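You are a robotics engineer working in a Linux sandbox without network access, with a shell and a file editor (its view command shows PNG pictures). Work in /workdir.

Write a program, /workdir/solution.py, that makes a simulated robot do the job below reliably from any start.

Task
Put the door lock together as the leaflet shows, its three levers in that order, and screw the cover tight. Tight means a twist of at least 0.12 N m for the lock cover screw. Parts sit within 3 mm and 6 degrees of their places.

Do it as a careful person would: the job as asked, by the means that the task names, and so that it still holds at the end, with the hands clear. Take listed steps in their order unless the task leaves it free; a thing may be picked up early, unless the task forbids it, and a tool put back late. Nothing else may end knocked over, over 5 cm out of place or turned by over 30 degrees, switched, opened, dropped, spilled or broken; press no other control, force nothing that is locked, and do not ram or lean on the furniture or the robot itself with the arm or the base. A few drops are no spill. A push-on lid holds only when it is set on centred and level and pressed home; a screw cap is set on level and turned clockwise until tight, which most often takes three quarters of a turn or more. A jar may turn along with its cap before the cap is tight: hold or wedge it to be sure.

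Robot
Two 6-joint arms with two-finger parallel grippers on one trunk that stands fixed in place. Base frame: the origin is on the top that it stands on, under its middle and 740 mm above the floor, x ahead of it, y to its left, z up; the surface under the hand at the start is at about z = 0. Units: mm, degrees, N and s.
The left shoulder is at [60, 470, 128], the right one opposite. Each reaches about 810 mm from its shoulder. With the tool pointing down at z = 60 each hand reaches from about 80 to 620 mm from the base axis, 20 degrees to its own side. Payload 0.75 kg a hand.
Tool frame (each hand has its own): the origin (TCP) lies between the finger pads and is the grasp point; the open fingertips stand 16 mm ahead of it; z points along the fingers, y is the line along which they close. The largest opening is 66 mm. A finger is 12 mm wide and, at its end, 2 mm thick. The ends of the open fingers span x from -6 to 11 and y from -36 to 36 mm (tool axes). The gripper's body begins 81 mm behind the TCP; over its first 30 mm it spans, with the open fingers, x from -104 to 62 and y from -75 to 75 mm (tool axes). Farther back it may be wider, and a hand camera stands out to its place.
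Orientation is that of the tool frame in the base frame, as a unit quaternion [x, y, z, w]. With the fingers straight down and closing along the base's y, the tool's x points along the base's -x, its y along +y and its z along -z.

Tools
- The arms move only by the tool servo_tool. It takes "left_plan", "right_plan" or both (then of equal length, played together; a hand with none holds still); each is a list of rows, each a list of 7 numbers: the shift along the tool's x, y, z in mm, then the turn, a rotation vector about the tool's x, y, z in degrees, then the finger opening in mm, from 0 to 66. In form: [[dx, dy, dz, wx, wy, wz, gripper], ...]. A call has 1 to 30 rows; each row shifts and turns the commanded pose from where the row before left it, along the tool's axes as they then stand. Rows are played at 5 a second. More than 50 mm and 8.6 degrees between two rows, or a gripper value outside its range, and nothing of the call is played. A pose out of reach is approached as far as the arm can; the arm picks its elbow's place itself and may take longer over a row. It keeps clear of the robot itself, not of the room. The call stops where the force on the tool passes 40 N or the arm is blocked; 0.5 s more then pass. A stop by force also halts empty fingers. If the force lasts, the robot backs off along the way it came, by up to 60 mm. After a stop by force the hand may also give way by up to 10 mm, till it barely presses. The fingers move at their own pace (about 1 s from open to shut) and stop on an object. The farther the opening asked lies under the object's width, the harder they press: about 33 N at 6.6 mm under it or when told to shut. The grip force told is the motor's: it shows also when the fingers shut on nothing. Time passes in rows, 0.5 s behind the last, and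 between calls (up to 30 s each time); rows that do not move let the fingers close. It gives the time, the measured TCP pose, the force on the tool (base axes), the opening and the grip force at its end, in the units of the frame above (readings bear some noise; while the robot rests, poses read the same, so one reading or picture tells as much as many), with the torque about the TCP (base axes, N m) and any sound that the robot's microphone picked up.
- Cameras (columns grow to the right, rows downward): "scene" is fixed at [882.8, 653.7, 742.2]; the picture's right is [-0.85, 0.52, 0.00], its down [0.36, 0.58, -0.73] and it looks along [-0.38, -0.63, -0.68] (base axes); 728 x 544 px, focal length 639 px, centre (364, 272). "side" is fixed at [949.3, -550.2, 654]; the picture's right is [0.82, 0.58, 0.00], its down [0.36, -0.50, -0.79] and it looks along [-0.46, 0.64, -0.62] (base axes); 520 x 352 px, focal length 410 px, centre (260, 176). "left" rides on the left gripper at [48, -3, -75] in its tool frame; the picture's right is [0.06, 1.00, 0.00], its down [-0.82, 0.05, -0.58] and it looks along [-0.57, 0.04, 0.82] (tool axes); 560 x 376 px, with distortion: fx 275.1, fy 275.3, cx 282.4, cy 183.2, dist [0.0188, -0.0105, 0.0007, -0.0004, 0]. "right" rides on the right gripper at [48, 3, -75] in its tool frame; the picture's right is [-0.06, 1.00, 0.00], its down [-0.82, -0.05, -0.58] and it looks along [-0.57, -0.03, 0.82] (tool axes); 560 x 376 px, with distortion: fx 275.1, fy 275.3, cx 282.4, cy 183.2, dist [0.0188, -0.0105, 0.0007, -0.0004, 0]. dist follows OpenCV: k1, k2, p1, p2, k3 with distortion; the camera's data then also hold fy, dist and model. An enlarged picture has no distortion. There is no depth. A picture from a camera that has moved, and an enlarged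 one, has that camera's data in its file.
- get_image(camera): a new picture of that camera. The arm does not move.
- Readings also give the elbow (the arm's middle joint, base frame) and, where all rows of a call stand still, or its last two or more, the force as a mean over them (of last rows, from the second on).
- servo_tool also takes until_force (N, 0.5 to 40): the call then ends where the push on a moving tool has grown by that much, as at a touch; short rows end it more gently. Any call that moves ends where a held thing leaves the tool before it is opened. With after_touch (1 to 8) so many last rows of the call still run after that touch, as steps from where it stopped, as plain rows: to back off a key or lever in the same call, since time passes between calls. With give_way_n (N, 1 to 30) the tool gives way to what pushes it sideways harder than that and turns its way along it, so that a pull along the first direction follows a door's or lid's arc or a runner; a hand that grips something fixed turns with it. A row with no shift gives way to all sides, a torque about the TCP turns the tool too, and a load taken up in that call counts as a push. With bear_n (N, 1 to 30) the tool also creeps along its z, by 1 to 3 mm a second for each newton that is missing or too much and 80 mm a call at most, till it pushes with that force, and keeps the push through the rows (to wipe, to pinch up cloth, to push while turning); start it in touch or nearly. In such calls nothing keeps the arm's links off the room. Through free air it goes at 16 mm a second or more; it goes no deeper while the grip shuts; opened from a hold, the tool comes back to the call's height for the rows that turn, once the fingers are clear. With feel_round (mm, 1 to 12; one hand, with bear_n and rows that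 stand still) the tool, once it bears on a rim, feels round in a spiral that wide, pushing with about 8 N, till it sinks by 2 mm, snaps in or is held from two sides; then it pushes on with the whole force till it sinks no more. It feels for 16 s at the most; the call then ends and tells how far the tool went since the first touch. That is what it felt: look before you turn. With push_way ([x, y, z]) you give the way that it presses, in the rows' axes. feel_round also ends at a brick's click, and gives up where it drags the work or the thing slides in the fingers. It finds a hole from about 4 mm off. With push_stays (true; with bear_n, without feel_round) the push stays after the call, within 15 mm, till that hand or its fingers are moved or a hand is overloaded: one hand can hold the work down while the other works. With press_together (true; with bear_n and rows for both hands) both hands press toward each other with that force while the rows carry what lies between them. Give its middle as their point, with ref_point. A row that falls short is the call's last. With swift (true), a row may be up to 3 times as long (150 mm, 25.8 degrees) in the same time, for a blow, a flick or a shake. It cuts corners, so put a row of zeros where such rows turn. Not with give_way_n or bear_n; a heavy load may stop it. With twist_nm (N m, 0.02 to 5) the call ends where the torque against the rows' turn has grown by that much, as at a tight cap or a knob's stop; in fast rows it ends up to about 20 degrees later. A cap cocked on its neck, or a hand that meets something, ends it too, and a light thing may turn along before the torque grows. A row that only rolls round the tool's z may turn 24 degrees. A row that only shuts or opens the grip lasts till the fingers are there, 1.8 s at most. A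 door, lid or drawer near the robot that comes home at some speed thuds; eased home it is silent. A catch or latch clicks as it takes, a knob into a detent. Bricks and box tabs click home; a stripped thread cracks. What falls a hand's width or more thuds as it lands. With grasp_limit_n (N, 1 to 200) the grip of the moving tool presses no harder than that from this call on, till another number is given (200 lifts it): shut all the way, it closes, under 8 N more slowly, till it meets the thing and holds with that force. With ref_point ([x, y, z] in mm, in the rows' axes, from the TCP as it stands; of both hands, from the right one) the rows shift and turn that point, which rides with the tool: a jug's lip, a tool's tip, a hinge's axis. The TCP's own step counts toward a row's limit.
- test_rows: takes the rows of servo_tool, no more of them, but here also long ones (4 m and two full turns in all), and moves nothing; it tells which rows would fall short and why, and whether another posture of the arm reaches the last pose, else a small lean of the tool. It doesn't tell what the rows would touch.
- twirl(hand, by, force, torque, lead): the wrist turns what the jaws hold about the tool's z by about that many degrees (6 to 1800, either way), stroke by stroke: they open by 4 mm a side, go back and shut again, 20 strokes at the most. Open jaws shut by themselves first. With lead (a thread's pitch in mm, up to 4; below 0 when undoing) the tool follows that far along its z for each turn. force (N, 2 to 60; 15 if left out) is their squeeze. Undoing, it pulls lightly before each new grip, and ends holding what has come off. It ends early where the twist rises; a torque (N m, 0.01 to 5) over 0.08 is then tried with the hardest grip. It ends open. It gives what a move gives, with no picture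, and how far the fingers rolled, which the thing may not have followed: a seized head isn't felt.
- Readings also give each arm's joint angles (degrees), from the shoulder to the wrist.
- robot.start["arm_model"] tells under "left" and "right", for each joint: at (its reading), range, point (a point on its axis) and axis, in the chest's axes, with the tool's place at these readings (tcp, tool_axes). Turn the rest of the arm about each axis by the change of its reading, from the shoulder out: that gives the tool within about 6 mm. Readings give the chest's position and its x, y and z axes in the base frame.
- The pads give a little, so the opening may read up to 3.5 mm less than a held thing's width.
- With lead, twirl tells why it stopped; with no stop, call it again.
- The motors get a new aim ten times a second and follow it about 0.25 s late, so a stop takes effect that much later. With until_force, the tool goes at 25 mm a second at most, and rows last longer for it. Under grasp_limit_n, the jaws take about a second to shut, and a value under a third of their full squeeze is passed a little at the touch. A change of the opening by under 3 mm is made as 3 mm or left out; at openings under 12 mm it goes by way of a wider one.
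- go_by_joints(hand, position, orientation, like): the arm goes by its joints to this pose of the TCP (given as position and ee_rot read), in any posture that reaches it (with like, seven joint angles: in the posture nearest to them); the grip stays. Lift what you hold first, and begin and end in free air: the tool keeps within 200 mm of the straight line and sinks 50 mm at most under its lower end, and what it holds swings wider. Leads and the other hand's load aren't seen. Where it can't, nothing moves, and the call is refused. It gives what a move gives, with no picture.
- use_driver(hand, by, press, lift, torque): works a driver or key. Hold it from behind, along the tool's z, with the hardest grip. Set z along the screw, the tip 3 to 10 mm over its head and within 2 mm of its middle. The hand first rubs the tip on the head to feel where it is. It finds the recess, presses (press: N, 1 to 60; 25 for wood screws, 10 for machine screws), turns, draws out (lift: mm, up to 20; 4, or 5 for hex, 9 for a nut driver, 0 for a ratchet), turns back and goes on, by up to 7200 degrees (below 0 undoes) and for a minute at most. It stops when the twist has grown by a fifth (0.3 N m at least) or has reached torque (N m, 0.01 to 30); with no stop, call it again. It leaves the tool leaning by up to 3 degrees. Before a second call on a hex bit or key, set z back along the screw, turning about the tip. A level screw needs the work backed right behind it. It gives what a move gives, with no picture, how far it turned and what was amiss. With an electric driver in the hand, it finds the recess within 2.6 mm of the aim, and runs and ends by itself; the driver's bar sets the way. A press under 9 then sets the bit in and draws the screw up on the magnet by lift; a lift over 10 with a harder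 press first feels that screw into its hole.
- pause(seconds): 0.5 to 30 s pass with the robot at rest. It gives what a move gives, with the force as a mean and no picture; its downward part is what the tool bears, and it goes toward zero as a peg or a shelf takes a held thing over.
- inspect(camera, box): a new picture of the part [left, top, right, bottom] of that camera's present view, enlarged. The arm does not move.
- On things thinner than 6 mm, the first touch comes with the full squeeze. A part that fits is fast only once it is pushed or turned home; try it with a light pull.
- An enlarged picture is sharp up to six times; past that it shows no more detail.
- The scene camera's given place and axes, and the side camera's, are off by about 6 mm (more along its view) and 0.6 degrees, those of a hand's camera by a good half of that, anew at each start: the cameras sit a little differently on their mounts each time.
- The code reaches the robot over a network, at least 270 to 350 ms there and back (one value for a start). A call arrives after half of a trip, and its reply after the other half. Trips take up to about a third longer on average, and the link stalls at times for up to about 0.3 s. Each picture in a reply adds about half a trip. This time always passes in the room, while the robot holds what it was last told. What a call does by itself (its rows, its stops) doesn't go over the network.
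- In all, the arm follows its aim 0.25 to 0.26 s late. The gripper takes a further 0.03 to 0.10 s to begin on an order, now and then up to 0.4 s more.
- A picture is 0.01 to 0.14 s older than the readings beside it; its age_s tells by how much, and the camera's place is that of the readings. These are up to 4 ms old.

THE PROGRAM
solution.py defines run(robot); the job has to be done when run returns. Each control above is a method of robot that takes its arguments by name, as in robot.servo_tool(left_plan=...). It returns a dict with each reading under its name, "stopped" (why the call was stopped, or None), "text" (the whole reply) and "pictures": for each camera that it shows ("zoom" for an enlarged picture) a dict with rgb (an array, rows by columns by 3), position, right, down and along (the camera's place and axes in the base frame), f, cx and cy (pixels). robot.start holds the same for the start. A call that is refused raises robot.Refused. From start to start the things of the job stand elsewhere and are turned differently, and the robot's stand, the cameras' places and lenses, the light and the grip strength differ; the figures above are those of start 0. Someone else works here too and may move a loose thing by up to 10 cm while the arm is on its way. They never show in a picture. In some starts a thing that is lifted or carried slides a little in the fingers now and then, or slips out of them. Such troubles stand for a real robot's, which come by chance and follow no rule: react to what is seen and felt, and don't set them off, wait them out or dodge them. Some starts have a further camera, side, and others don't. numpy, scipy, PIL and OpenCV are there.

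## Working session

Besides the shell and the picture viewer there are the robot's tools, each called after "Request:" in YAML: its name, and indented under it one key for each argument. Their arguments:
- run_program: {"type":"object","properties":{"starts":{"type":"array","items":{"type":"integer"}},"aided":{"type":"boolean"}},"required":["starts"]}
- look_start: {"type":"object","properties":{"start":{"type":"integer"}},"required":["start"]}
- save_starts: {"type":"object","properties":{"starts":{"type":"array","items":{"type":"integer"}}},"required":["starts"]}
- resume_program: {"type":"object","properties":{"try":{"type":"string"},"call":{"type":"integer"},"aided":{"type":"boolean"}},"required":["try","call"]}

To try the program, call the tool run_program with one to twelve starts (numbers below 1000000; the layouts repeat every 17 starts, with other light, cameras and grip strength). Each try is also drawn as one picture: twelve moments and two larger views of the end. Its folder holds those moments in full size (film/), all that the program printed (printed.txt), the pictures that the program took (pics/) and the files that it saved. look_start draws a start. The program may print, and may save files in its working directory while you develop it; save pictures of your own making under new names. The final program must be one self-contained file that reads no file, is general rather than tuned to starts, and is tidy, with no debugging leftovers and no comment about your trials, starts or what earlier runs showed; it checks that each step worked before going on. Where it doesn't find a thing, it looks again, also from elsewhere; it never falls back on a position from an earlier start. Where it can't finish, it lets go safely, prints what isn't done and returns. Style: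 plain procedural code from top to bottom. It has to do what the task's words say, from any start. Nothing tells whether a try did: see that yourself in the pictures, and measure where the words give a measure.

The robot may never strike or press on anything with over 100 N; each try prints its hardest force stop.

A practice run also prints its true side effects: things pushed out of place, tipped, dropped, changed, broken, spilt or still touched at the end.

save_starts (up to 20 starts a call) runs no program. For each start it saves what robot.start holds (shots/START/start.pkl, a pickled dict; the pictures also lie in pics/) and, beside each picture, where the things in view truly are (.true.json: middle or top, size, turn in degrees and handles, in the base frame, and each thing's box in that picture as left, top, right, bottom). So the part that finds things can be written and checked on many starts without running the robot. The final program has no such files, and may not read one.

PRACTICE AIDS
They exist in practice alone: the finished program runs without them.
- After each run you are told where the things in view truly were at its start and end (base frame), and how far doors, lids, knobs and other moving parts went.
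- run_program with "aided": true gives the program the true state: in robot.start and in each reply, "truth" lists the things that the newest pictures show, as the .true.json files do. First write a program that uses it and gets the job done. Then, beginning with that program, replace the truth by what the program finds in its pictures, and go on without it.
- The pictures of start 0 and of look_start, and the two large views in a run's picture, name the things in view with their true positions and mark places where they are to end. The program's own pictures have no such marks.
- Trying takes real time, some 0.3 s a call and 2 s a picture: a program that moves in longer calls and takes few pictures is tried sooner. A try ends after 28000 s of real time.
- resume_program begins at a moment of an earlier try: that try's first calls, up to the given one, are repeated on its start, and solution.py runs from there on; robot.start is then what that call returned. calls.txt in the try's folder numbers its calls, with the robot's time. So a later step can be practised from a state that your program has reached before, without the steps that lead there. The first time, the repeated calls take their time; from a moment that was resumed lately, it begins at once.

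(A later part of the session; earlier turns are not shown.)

```bash
cd /workdir && cp -r src src_029 && wc -c src/*.py
```

```text
  2014 src/10_geometry.py
  4879 src/20_solids.py
 10458 src/30_models.py
  8616 src/40_fit.py
  6868 src/45_search.py
  6128 src/50_belief.py
  6302 src/60_arm.py
  7422 src/70_look.py
  6446 src/72_find.py
  5254 src/75_paths.py
  3615 src/78_locate.py
  8550 src/80_grips.py
  4904 src/82_pick.py
  4715 src/83_regrasp.py
  5641 src/84_seat.py
  6802 src/86_case.py
  4677 src/88_drive.py
  6423 src/90_run.py
109714 total
```

```bash
cd /workdir && cat src/00*.py src/10_geometry.py src/20_solids.py src/30_models.py 2>/dev/null
```

```text
import contextlib
import functools
import itertools

import cv2
import numpy as np
from numpy.linalg import inv, norm
from scipy import ndimage
from scipy.spatial import ConvexHull, distance
from scipy.spatial.transform import Rotation

# ---------------------------------------------------------------- frames (mm, degrees)


def frame(R=None, p=(0, 0, 0)):
    T = np.eye(4)
    T[:3, 3] = p
    if R is not None:
        T[:3, :3] = R
    return T


def turn(vector):
    return frame(cv2.Rodrigues(np.radians(np.asarray(vector, float)))[0])


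def turn_of(T):
    return Rotation.from_matrix(T[:3, :3]).as_rotvec(degrees=True)


def shift(x, y, z):
    return frame(None, (x, y, z))


def rx(a):
    return turn((a, 0, 0))


def ry(a):
    return turn((0, a, 0))


def rz(a):
    return turn((0, 0, a))


def apply(T, points):
    return np.asarray(points, float) @ T[:3, :3].T + T[:3, 3]


def unit(v):
    v = np.asarray(v, float)
    return v / np.maximum(norm(v, axis=-1, keepdims=True), 1e-12)


def wrap(a):
    return (a + 180) % 360 - 180


def heading(v):
    return np.degrees(np.arctan2(v[1], v[0]))


def angle(a, b):
    return np.degrees(np.arccos(np.clip(unit(a) @ unit(b), -1, 1)))


def nudged(T, step):
    """T shifted by step[:3] and turned about its own origin by step[3:], both in the outer axes."""
    return frame(turn(step[3:])[:3, :3] @ T[:3, :3], T[:3, 3] + step[:3])


def gap(A, B):
    """The step that nudges A into B."""
    return np.r_[B[:3, 3] - A[:3, 3], turn_of(B[:3, :3] @ A[:3, :3].T)]


def near(A, B, mm, degrees):
    step = gap(A, B)
    return norm(step[:3]) <= mm and norm(step[3:]) <= degrees


def swing(a, b):
    """The least turn that takes direction a into direction b."""
    axis = np.cross(unit(a), unit(b))
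    if norm(axis) < 1e-9:
        axis = np.cross(unit(a), (0.6, 0.8, 0.01))
    return turn(unit(axis) * angle(a, b))


def level(T):
    return rz(heading(T[:3, 0])) + shift(*T[:3, 3]) - np.eye(4)


DOWN = ry(180)
UP = np.array([0.0, 0.0, 1.0])

# ---------------------------------------------------------------- shapes as convex solids and their edges


def prism(outline, z0, z1):
    return np.array([(x, y, z) for z in (z0, z1) for x, y in outline], float)


def box(x0, x1, y0, y1, z0, z1):
    return prism([(x0, y0), (x1, y0), (x1, y1), (x0, y1)], z0, z1)


def circle(x, y, r, n=24):
    return [(x + r * np.cos(a), y + r * np.sin(a)) for a in np.arange(n) * 2 * np.pi / n]


def lathe(x, y, *rings, n=24):
    """A convex round body from (radius, height) pairs."""
    return np.array([(*p, z) for r, z in rings for p in circle(x, y, r, n)])


def rod(x, y, r, z0, z1):
    return lathe(x, y, (r, z0), (r, z1))


def rim(outline, z, facing=1):
    """The outline of a hole or mark on a level face."""
    return np.array([(x, y, z) for x, y in outline], float), UP * facing


def planes_of(points):
    equations = ConvexHull(points).equations
    return equations[np.unique(equations.round(4), axis=0, return_index=True)[1]]


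def depth_in(solids, points):
    """How deep each point lies in the union of the solids; below zero outside."""
    return np.max([-(points @ s[:, :3].T + s[:, 3]).max(-1) for s in solids], axis=0)


def shape(bodies, rims=(), spacing=1.5):
    """Solids, and samples along every edge that can show in a picture."""
    corners = np.vstack(list(bodies) + [points for points, _ in rims])
    lines, base = [], 0
    for body in bodies:
        hull = ConvexHull(body)
        for i, neighbours in enumerate(hull.neighbors):
            for k, j in enumerate(neighbours):
                a, b = hull.equations[i, :3], hull.equations[j, :3]
                if i < j and a @ b < 0.9998:
                    lines.append((*(np.delete(hull.simplices[i], k) + base), a, b, True))
        base += len(body)
    for points, facing in rims:
        lines += [(base + i, base + (i + 1) % len(points), facing, facing, False) for i in range(len(points))]
        base += len(points)
    samples = []
    for i, j, a, b, solid in lines:
        n = max(1, round(norm(corners[j] - corners[i]) / spacing))
        samples += [(i, j, (k + 0.5) / n, a, b, solid) for k in range(n)]
    i, j, part, a, b, solid = (np.array(column) for column in zip(*samples))
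    along = corners[j] - corners[i]
    points = corners[i] + along * part[:, None]
    weight = norm(along, axis=1) / np.maximum(1, np.round(norm(along, axis=1) / spacing))
    solids = [planes_of(body) for body in bodies]
    around = np.radians(np.arange(16) * 22.5 + 11)[:, None, None]
    probes = points + 0.1 * (np.cos(around) * a + np.sin(around) * np.cross(unit(along), a))
    filled = sum(depth_in(solids, ring) > 0 for ring in probes)
    smooth = solid & ((a * b).sum(1) > 0.85)
    keep = ~solid | (smooth & (filled <= 8)) | (~smooth & (filled != 8) & (filled < 15))
    edges = dict(points=points, along=unit(along), a=a, b=b, smooth=smooth, weight=weight, i=i, j=j, part=part)
    balls = [(body.mean(0), norm(body - body.mean(0), axis=1).max()) for body in bodies]
    return dict({key: value[keep] for key, value in edges.items()}, solids=solids, balls=balls, corners=corners,
                bodies=bodies, boxes=[(body.min(0), body.max(0)) for body in bodies], skin=np.vstack([points[keep], corners]))


def apart(one, one_pose, two, two_pose, far=30.0):
    """The gap between two placed models, below zero where they overlap, and no more than far."""
    relative = inv(one_pose) @ two_pose
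    for model, other, T in ((one, two, relative), (two, one, inv(relative))):
        points = apply(T, other["skin"])
        low, high = model["corners"].min(0), model["corners"].max(0)
        points = points[((points > low - max(far, 0)) & (points < high + max(far, 0))).all(1)]
        for planes, (low, high) in zip(model["solids"], model["boxes"]) if len(points) else ():
            close = points[((points > low - max(far, 0)) & (points < high + max(far, 0))).all(1)]
            if len(close):
                far = min(far, (close @ planes[:, :3].T + planes[:, 3]).max(1).min())
    return far


def hidden(model, points, eye, grown=-0.06):
    """Which points the model hides from the eye; all in the model's frame."""
    rays = eye - points
    lengths = np.maximum((rays * rays).sum(1), 1e-9)
    out = np.zeros(len(points), bool)
    for planes, (middle, radius) in zip(model["solids"], model["balls"]):
        t = np.clip(((middle - points) * rays).sum(1) / lengths, 0, 1)
        close = np.flatnonzero(~out & (norm(points + t[:, None] * rays - middle, axis=1) < radius + max(grown, 0)))
        if len(close):
            rate = rays[close] @ planes[:, :3].T
            rate[np.abs(rate) < 1e-9] = 1e-9
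            t = (grown - points[close] @ planes[:, :3].T - planes[:, 3]) / rate
            out[close] = np.where(rate < 0, t, 0).max(1).clip(0) < np.where(rate > 0, t, 1).min(1).clip(None, 1)
    return out

# ---------------------------------------------------------------- the things of the job

FLOOR, WALL, PITCH = 28.0, 43.6, 3.385
SCREW_HOLES = [(-32, 2), (54, -12)]
PINS = [(-52, 2), (20, -26)]
BODY = box(-108, 59, -75, 75, -160, -97)


def mirrored(half):
    return half + [(x, -y) for x, y in half[::-1]]


def oblong(x0, x1, y0, y1):
    return [(x0, y0), (x1, y0), (x1, y1), (x0, y1)]


def case_shape():
    bodies = [box(-95, 95, -70, 70, 3.9, 23.5), box(-73, 73, -47, 47, 23.5, FLOOR), rod(2, 2, 10.5, FLOOR, 32.6),
              lathe(5.5, 15.5, (1.55, FLOOR), (1.55, 36.3), (0.95, 37.8)), box(52.1, 56.1, 20, 34, FLOOR, 40.3)]
    bodies += [box(*plan, FLOOR, WALL) for plan in ((-73, 73, -47, -44), (-73, 73, 44, 47), (70, 73, -47, 47),
                                                    (-73, -70, 35.9, 47), (-73, -70, -14.2, 18.2), (-73, -70, -47, -37.9))]
    bodies += [box(8, 15.2, y, y + 3, FLOOR, 32.5) for y in (19.5, 31.5)]
    bodies += [box(30, 46, y, y + 2, FLOOR, 33.5) for y in (19.3, 32.9)]
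    bodies += [rod(x, y, 5.7, FLOOR, 43.8) for x, y in SCREW_HOLES]
    bodies += [lathe(x, y, (2.45, FLOOR), (2.45, 47.6), (1.3, 50)) for x, y in PINS]
    return shape(bodies, [rim(circle(x, y, 2.1), 43.8) for x, y in SCREW_HOLES] + [rim(circle(2, 2, 7.3), 32.6)])


def latch_shape():
    head = np.array([(x, y, z) for y in (-8, 8) for x, z in ((-54, 0), (-26, 0), (-26, 12.2), (-42.8, 12.2), (-54, 2.1))])
    return shape([head, box(-27, 49, -4.05, 4.05, 0, 9.3), box(48, 54, -18, 5, 0, 9)], spacing=1)


def bolt_shape():
    return shape([box(-58, -30.5, -10.9, 10.9, 0, 12.5), box(-31.5, 58, -11.05, 11.05, 0, 3),
                  lathe(4.1, 0, (1.8, 1), (1.8, 12.8), (0.95, 15))], [rim(oblong(30, 49, -2.9, 2.9), 3)], spacing=1)


def lever_shape(gate):
    nose = [(25 + 8.1 * np.cos(a), 8.1 * np.sin(a)) for a in np.radians([90, 60, 30, 1])]
    outline = mirrored([(-33, 6.4), (-31.9, 9), (-29.3, 10.1), (5.1, 10.1)] + nose)
    sides = [[(-20.15, 4.35 * s), (-13.85, 4.35 * s), (-13.85, gate + 2 * s), (-4.15, gate + 2 * s), (-4.15, 4.35 * s),
              (2.15, 4.35 * s)][::s] for s in (1, -1)]
    marks = [rim(mark, z, facing) for mark in (sides[0] + sides[1], circle(25, 0, 2.85)) for z, facing in ((3, 1), (0, -1))]
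    return shape([prism(outline, 0, 3)], marks, spacing=1)


def follower_shape():
    arms = mirrored([(16, 1.5), (15.2, 2.1), (6, 4.2), (-6, 4.2), (-15.2, 2.1), (-16, 1.5)])
    square = oblong(-3.85, 3.85, -3.85, 3.85)
    return shape([rod(0, 0, 8.05, 5.1, 15.2), rod(0, 0, 7.05, 0, 6), prism(arms, 5.4, 10.25)],
                 [rim(square, 15.2), rim(square, 0, -1)], spacing=0.7)


def spring_shape(turns=8, radius=4.25, wire=0.65):
    """A cylinder as an obstacle, and the outline of the coiled wire as edges."""
    model = shape([apply(ry(90), rod(0, 0, 5, -14, 14))])
    part = np.linspace(-0.5, 0.5, int(turns * 24))
    phase = 2 * np.pi * turns * part
    out = np.column_stack([0 * phase, np.cos(phase), np.sin(phase)])
    line = out * radius + np.outer(part, (turns * PITCH, 0, 0))
    along = unit(np.gradient(line, axis=0))
    around = [np.concatenate([np.cos(a) * out + np.sin(a) * np.cross(along, out) for a in np.radians(np.arange(12) * 30 + k)])
              for k in (0, -15, 15)]
    count = len(around[0])
    return dict(model, points=np.tile(line, (12, 1)) + wire * around[0], along=np.tile(along, (12, 1)), a=around[1],
                b=around[2], smooth=np.ones(count, bool), weight=np.full(count, 1.1), balls=[], run=np.tile(line[:, 0], 12),
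                clarity=0.72)


def cover_shape():
    outline = [(x * a, y * b) for x, y in ((73, 44.1), (72.1, 46.2), (70.1, 47.1)) for a in (1, -1) for b in (1, -1)]
    holes = [rim(circle(x, y, 2.83), 2.4) for x, y in SCREW_HOLES + PINS]
    model = shape([prism(outline, 0, 2.4), rod(2, 2, 11.1, 1, 14)], holes + [rim(circle(2, 2, 5.95), 14)])
    return dict(model, weight=model["weight"] * np.where(model["i"] < len(np.vstack(model["bodies"])), 1, 2.5))


def screw_shape():
    return shape([lathe(0, 0, (4.5, 9.9), (4.5, 13), (3.5, 14)), lathe(0, 0, (1.5, 0), (2.3, 1.15), (2.3, 10.4))],
                 [rim(circle(0, 0, 2.95), 14)], spacing=0.5)


def oval(r):
    around = np.array(circle(0, 0, 1, 28))
    return np.sign(around) * np.abs(around) ** 0.75 * (r, 0.935 * r)


def driver_shape():
    grip = [(13.3, 54.7), (16.6, 64.6), (17.2, 76), (17.2, 88), (15.7, 91), (12, 93.3), (6, 94.6), (1, 95)]
    bodies = [np.array([(x, y, z) for r, z in rings for x, y in oval(r)])
              for rings in (grip, [(12.8, 43.7), (14.1, 45.2), (13.3, 54.7)])]
    return shape(bodies + [lathe(0, 0, (0.6, 0), (3, 5), (3, 45))], [rim(oval(17.3), 87.5)], spacing=1)


def board_shape(bodies, rims):
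    """Both boards have one outline, so what stands on them counts for more."""
    model = shape([box(-105, 105, -135, 135, 0, 9)] + bodies, rims, spacing=2)
    return dict(model, weight=model["weight"] * np.where(model["i"] < 8, 0.6, 1.6))


def parts_board_shape():
    bodies = [rod(55, -30, 12, 1, 13.5)] + [box(-66, -40, y - 3, y + 3, 1, 17) for y in (-15, -60, -105)]
    bodies += [box(x - 4, x + 4, 33.3, 46.7, 1, 17) for x in (-45, 45)]
    bodies += [box(45, 65, y, y + 7, 1, 11) for y in (-107, -90)]
    return board_shape(bodies, [rim(circle(55, -30, 7.5), 13.5)])


def tool_board_shape():
    bodies = [box(-85, 5, 60, 90, 1, 25), box(35, 85, 50, 100, 1, 45)]
    bodies += [box(x - 4, x + 4, -95, -25, 1, 17) for x in (-50, 50)]
    return board_shape(bodies, [rim(circle(x, 75, 2.8), 25) for x in (-65, -15)])


def leaflet_shape():
    """A stand whose sloping front is all that shows plainly; its ends tell where it is along the bench."""
    model = shape([np.array([(x, y, z) for x in (-210, 210) for y, z in ((-96, 0), (96, 0), (53.5, 265))], float)], spacing=4)
    front = (model["a"][:, 1] < -0.5) | (model["b"][:, 1] < -0.5)
    return dict(model, weight=model["weight"] * np.where(front, 3 - 2 * np.abs(model["along"][:, 0]), 0.01))


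@functools.cache
def fingers(width):
    """Both fingers in the frame between their tips."""
    w = width / 2
    finger = np.array([(x, w + y, 0) for x in (-5, 5) for y in (0, 1.62)]
                      + [(x, w + y, -46) for x in (-21.5, 14) for y in (4.62, 22.6)])
    model = shape([finger, finger * (1, -1, 1)], spacing=0.6)
    low = model["points"][:, 2] > -41
    model.update({key: model[key][low] for key in ("points", "along", "a", "b", "smooth", "weight")})
    return model


@functools.cache
def gripper(width):
    """The fingers, their roots, the space that the body behind them may take, and its camera."""
    w = width / 2
    root = np.array([(x, w + y, -46) for x in (-21.5, 14) for y in (4.62, 22.6)]
                    + [(x, w + y, -97) for x in (-42, 26) for y in (4, 42)])
    return shape(fingers(width)["bodies"] + [root, root * (1, -1, 1), BODY, box(34, 62, -22, 22, -100, -82)], spacing=2.5)


@functools.cache
def silhouette(width, own):
    """What a hand hides from its own camera, or from another."""
    body = [] if own else [box(-45, 30, -75, 75, -160, -97), box(-108, 62, -20, 20, -160, -90)]
    return dict(shape(gripper(width)["bodies"][:4] + body, spacing=20), margin=0.5)


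FURNITURE = ["case", "parts board", "tool board", "leaflet"]
LEVERS = ["brass lever", "blued lever", "copper lever"]
SCREWS = ["first screw", "second screw"]
MODELS = {"case": case_shape(), "latch": latch_shape(), "follower": follower_shape(), "spring": spring_shape(),
          "dead bolt": bolt_shape(), "cover": cover_shape(), "driver": driver_shape(), "leaflet": leaflet_shape(),
          "parts board": parts_board_shape(), "tool board": tool_board_shape(),
          **dict(zip(LEVERS, map(lever_shape, (0, 2.2, -2.2)))), **dict.fromkeys(SCREWS, screw_shape())}
LONG_COIL = spring_shape(13)
MIDDLES = {name: (model["corners"].min(0) + model["corners"].max(0)) / 2 for name, model in MODELS.items()}
SIZES = {name: norm(model["corners"] - MIDDLES[name], axis=1).max() for name, model in MODELS.items()}


def dots(xs, ys, z):
    return np.array([(x, y, z) for x in np.atleast_1d(xs) for y in np.atleast_1d(ys)], float)


def fence(x, y, z):
    return np.vstack([dots(np.linspace(-x, x, 5), (-y, y), z), dots((-x, x), np.linspace(-y, y, 5)[1:-1], z)])


BOARD_PAINT = [("wood", np.vstack([fence(96, 126, 9), fence(50, 65, 9)])), ("grey", fence(117, 147, 0))]
PAINT = {
    "case": [("wood", fence(86, 61, 23.5)), ("grey", fence(58, 34, FLOOR))],
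    "parts board": BOARD_PAINT, "tool board": BOARD_PAINT,
    "leaflet": [("grey", dots(np.linspace(-190, 190, 5), -110, 0))],
    "driver": [("brass", dots((-4, 4), (-4, 4), 92)), ("grey", dots((-4, 4), (-4, 4), 70)), ("brass", dots((-4, 4), 0, 47))],
    "cover": [("brass", dots((-4, 8), (-4, 8), 14)), ("grey", fence(64, 38, 2.4))],
    "latch": [("brass", dots(np.arange(-45, 52, 8), 0, 6)), ("not brass", dots((-15, 10, 35), (-16, 16), 5))],
    "dead bolt": [("brass", dots((-52, -37), (-6, 0, 6), 8)), ("grey", dots((-14, -4, 14, 24, 54), (-6, 6), 3))],
    "follower": [("brass", np.vstack([dots((-11, -5, 5, 11), 0, 8), dots(0, (-5, 5), 8)])), ("not brass", fence(21, 19, 8))],
    "spring": [("steel", dots((-10, -5, 0, 5, 10), 0, 0))],
    **dict.fromkeys(SCREWS, [("steel", np.vstack([dots(0, 0, z) for z in (1, 3, 5, 7, 9)] + [dots((-2, 2), (-2, 2), 12)]))]),
    **{name: [(colour, np.vstack([dots((-28, -24, 7, 12, 17), (-4, 4), 3), dots((-15, -5), (-7, 7), 3)])),
              ("not " + colour, dots((-20, 0, 20), (-17, 17), 3))] for name, colour in zip(LEVERS, ("brass", "blue", "copper"))}}


def tilts(rolls, pitches=(0,)):
    return [ry(pitch) @ rx(roll) for roll in rolls for pitch in pitches]


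# The likely and the less likely ways in which a thing may lie.
ATTITUDES = {
    "latch": (tilts([0]), tilts(range(0, 360, 45), (-12, 0, 12))),
    "dead bolt": (tilts([0]), tilts((0, 22, -22, 45, -45, 90, -90, 180), (-12, 0, 12))),
    "follower": (tilts([0, 180]), tilts(range(0, 360, 30), (0, 25, 50, 80))),
    "spring": (tilts(range(0, 360, 90)), tilts(range(0, 360, 90), (20, 45, 90))),
    "cover": (tilts([0]), tilts((-9, 0, 9), (-9, 0, 9))),
    **dict.fromkeys(SCREWS, (tilts([76, 180]), tilts((0, 30, 55, 100, 125, 150)))),
    **dict.fromkeys(LEVERS, (tilts([0]), tilts(range(0, 360, 45), (-14, 0, 14)))),
    "driver": ([rx(98) @ rz(spin) for spin in (0, 90)], tilts((70, 85, 110, 125, 180))),
    **dict.fromkeys(FURNITURE, (tilts([0]),))}
```

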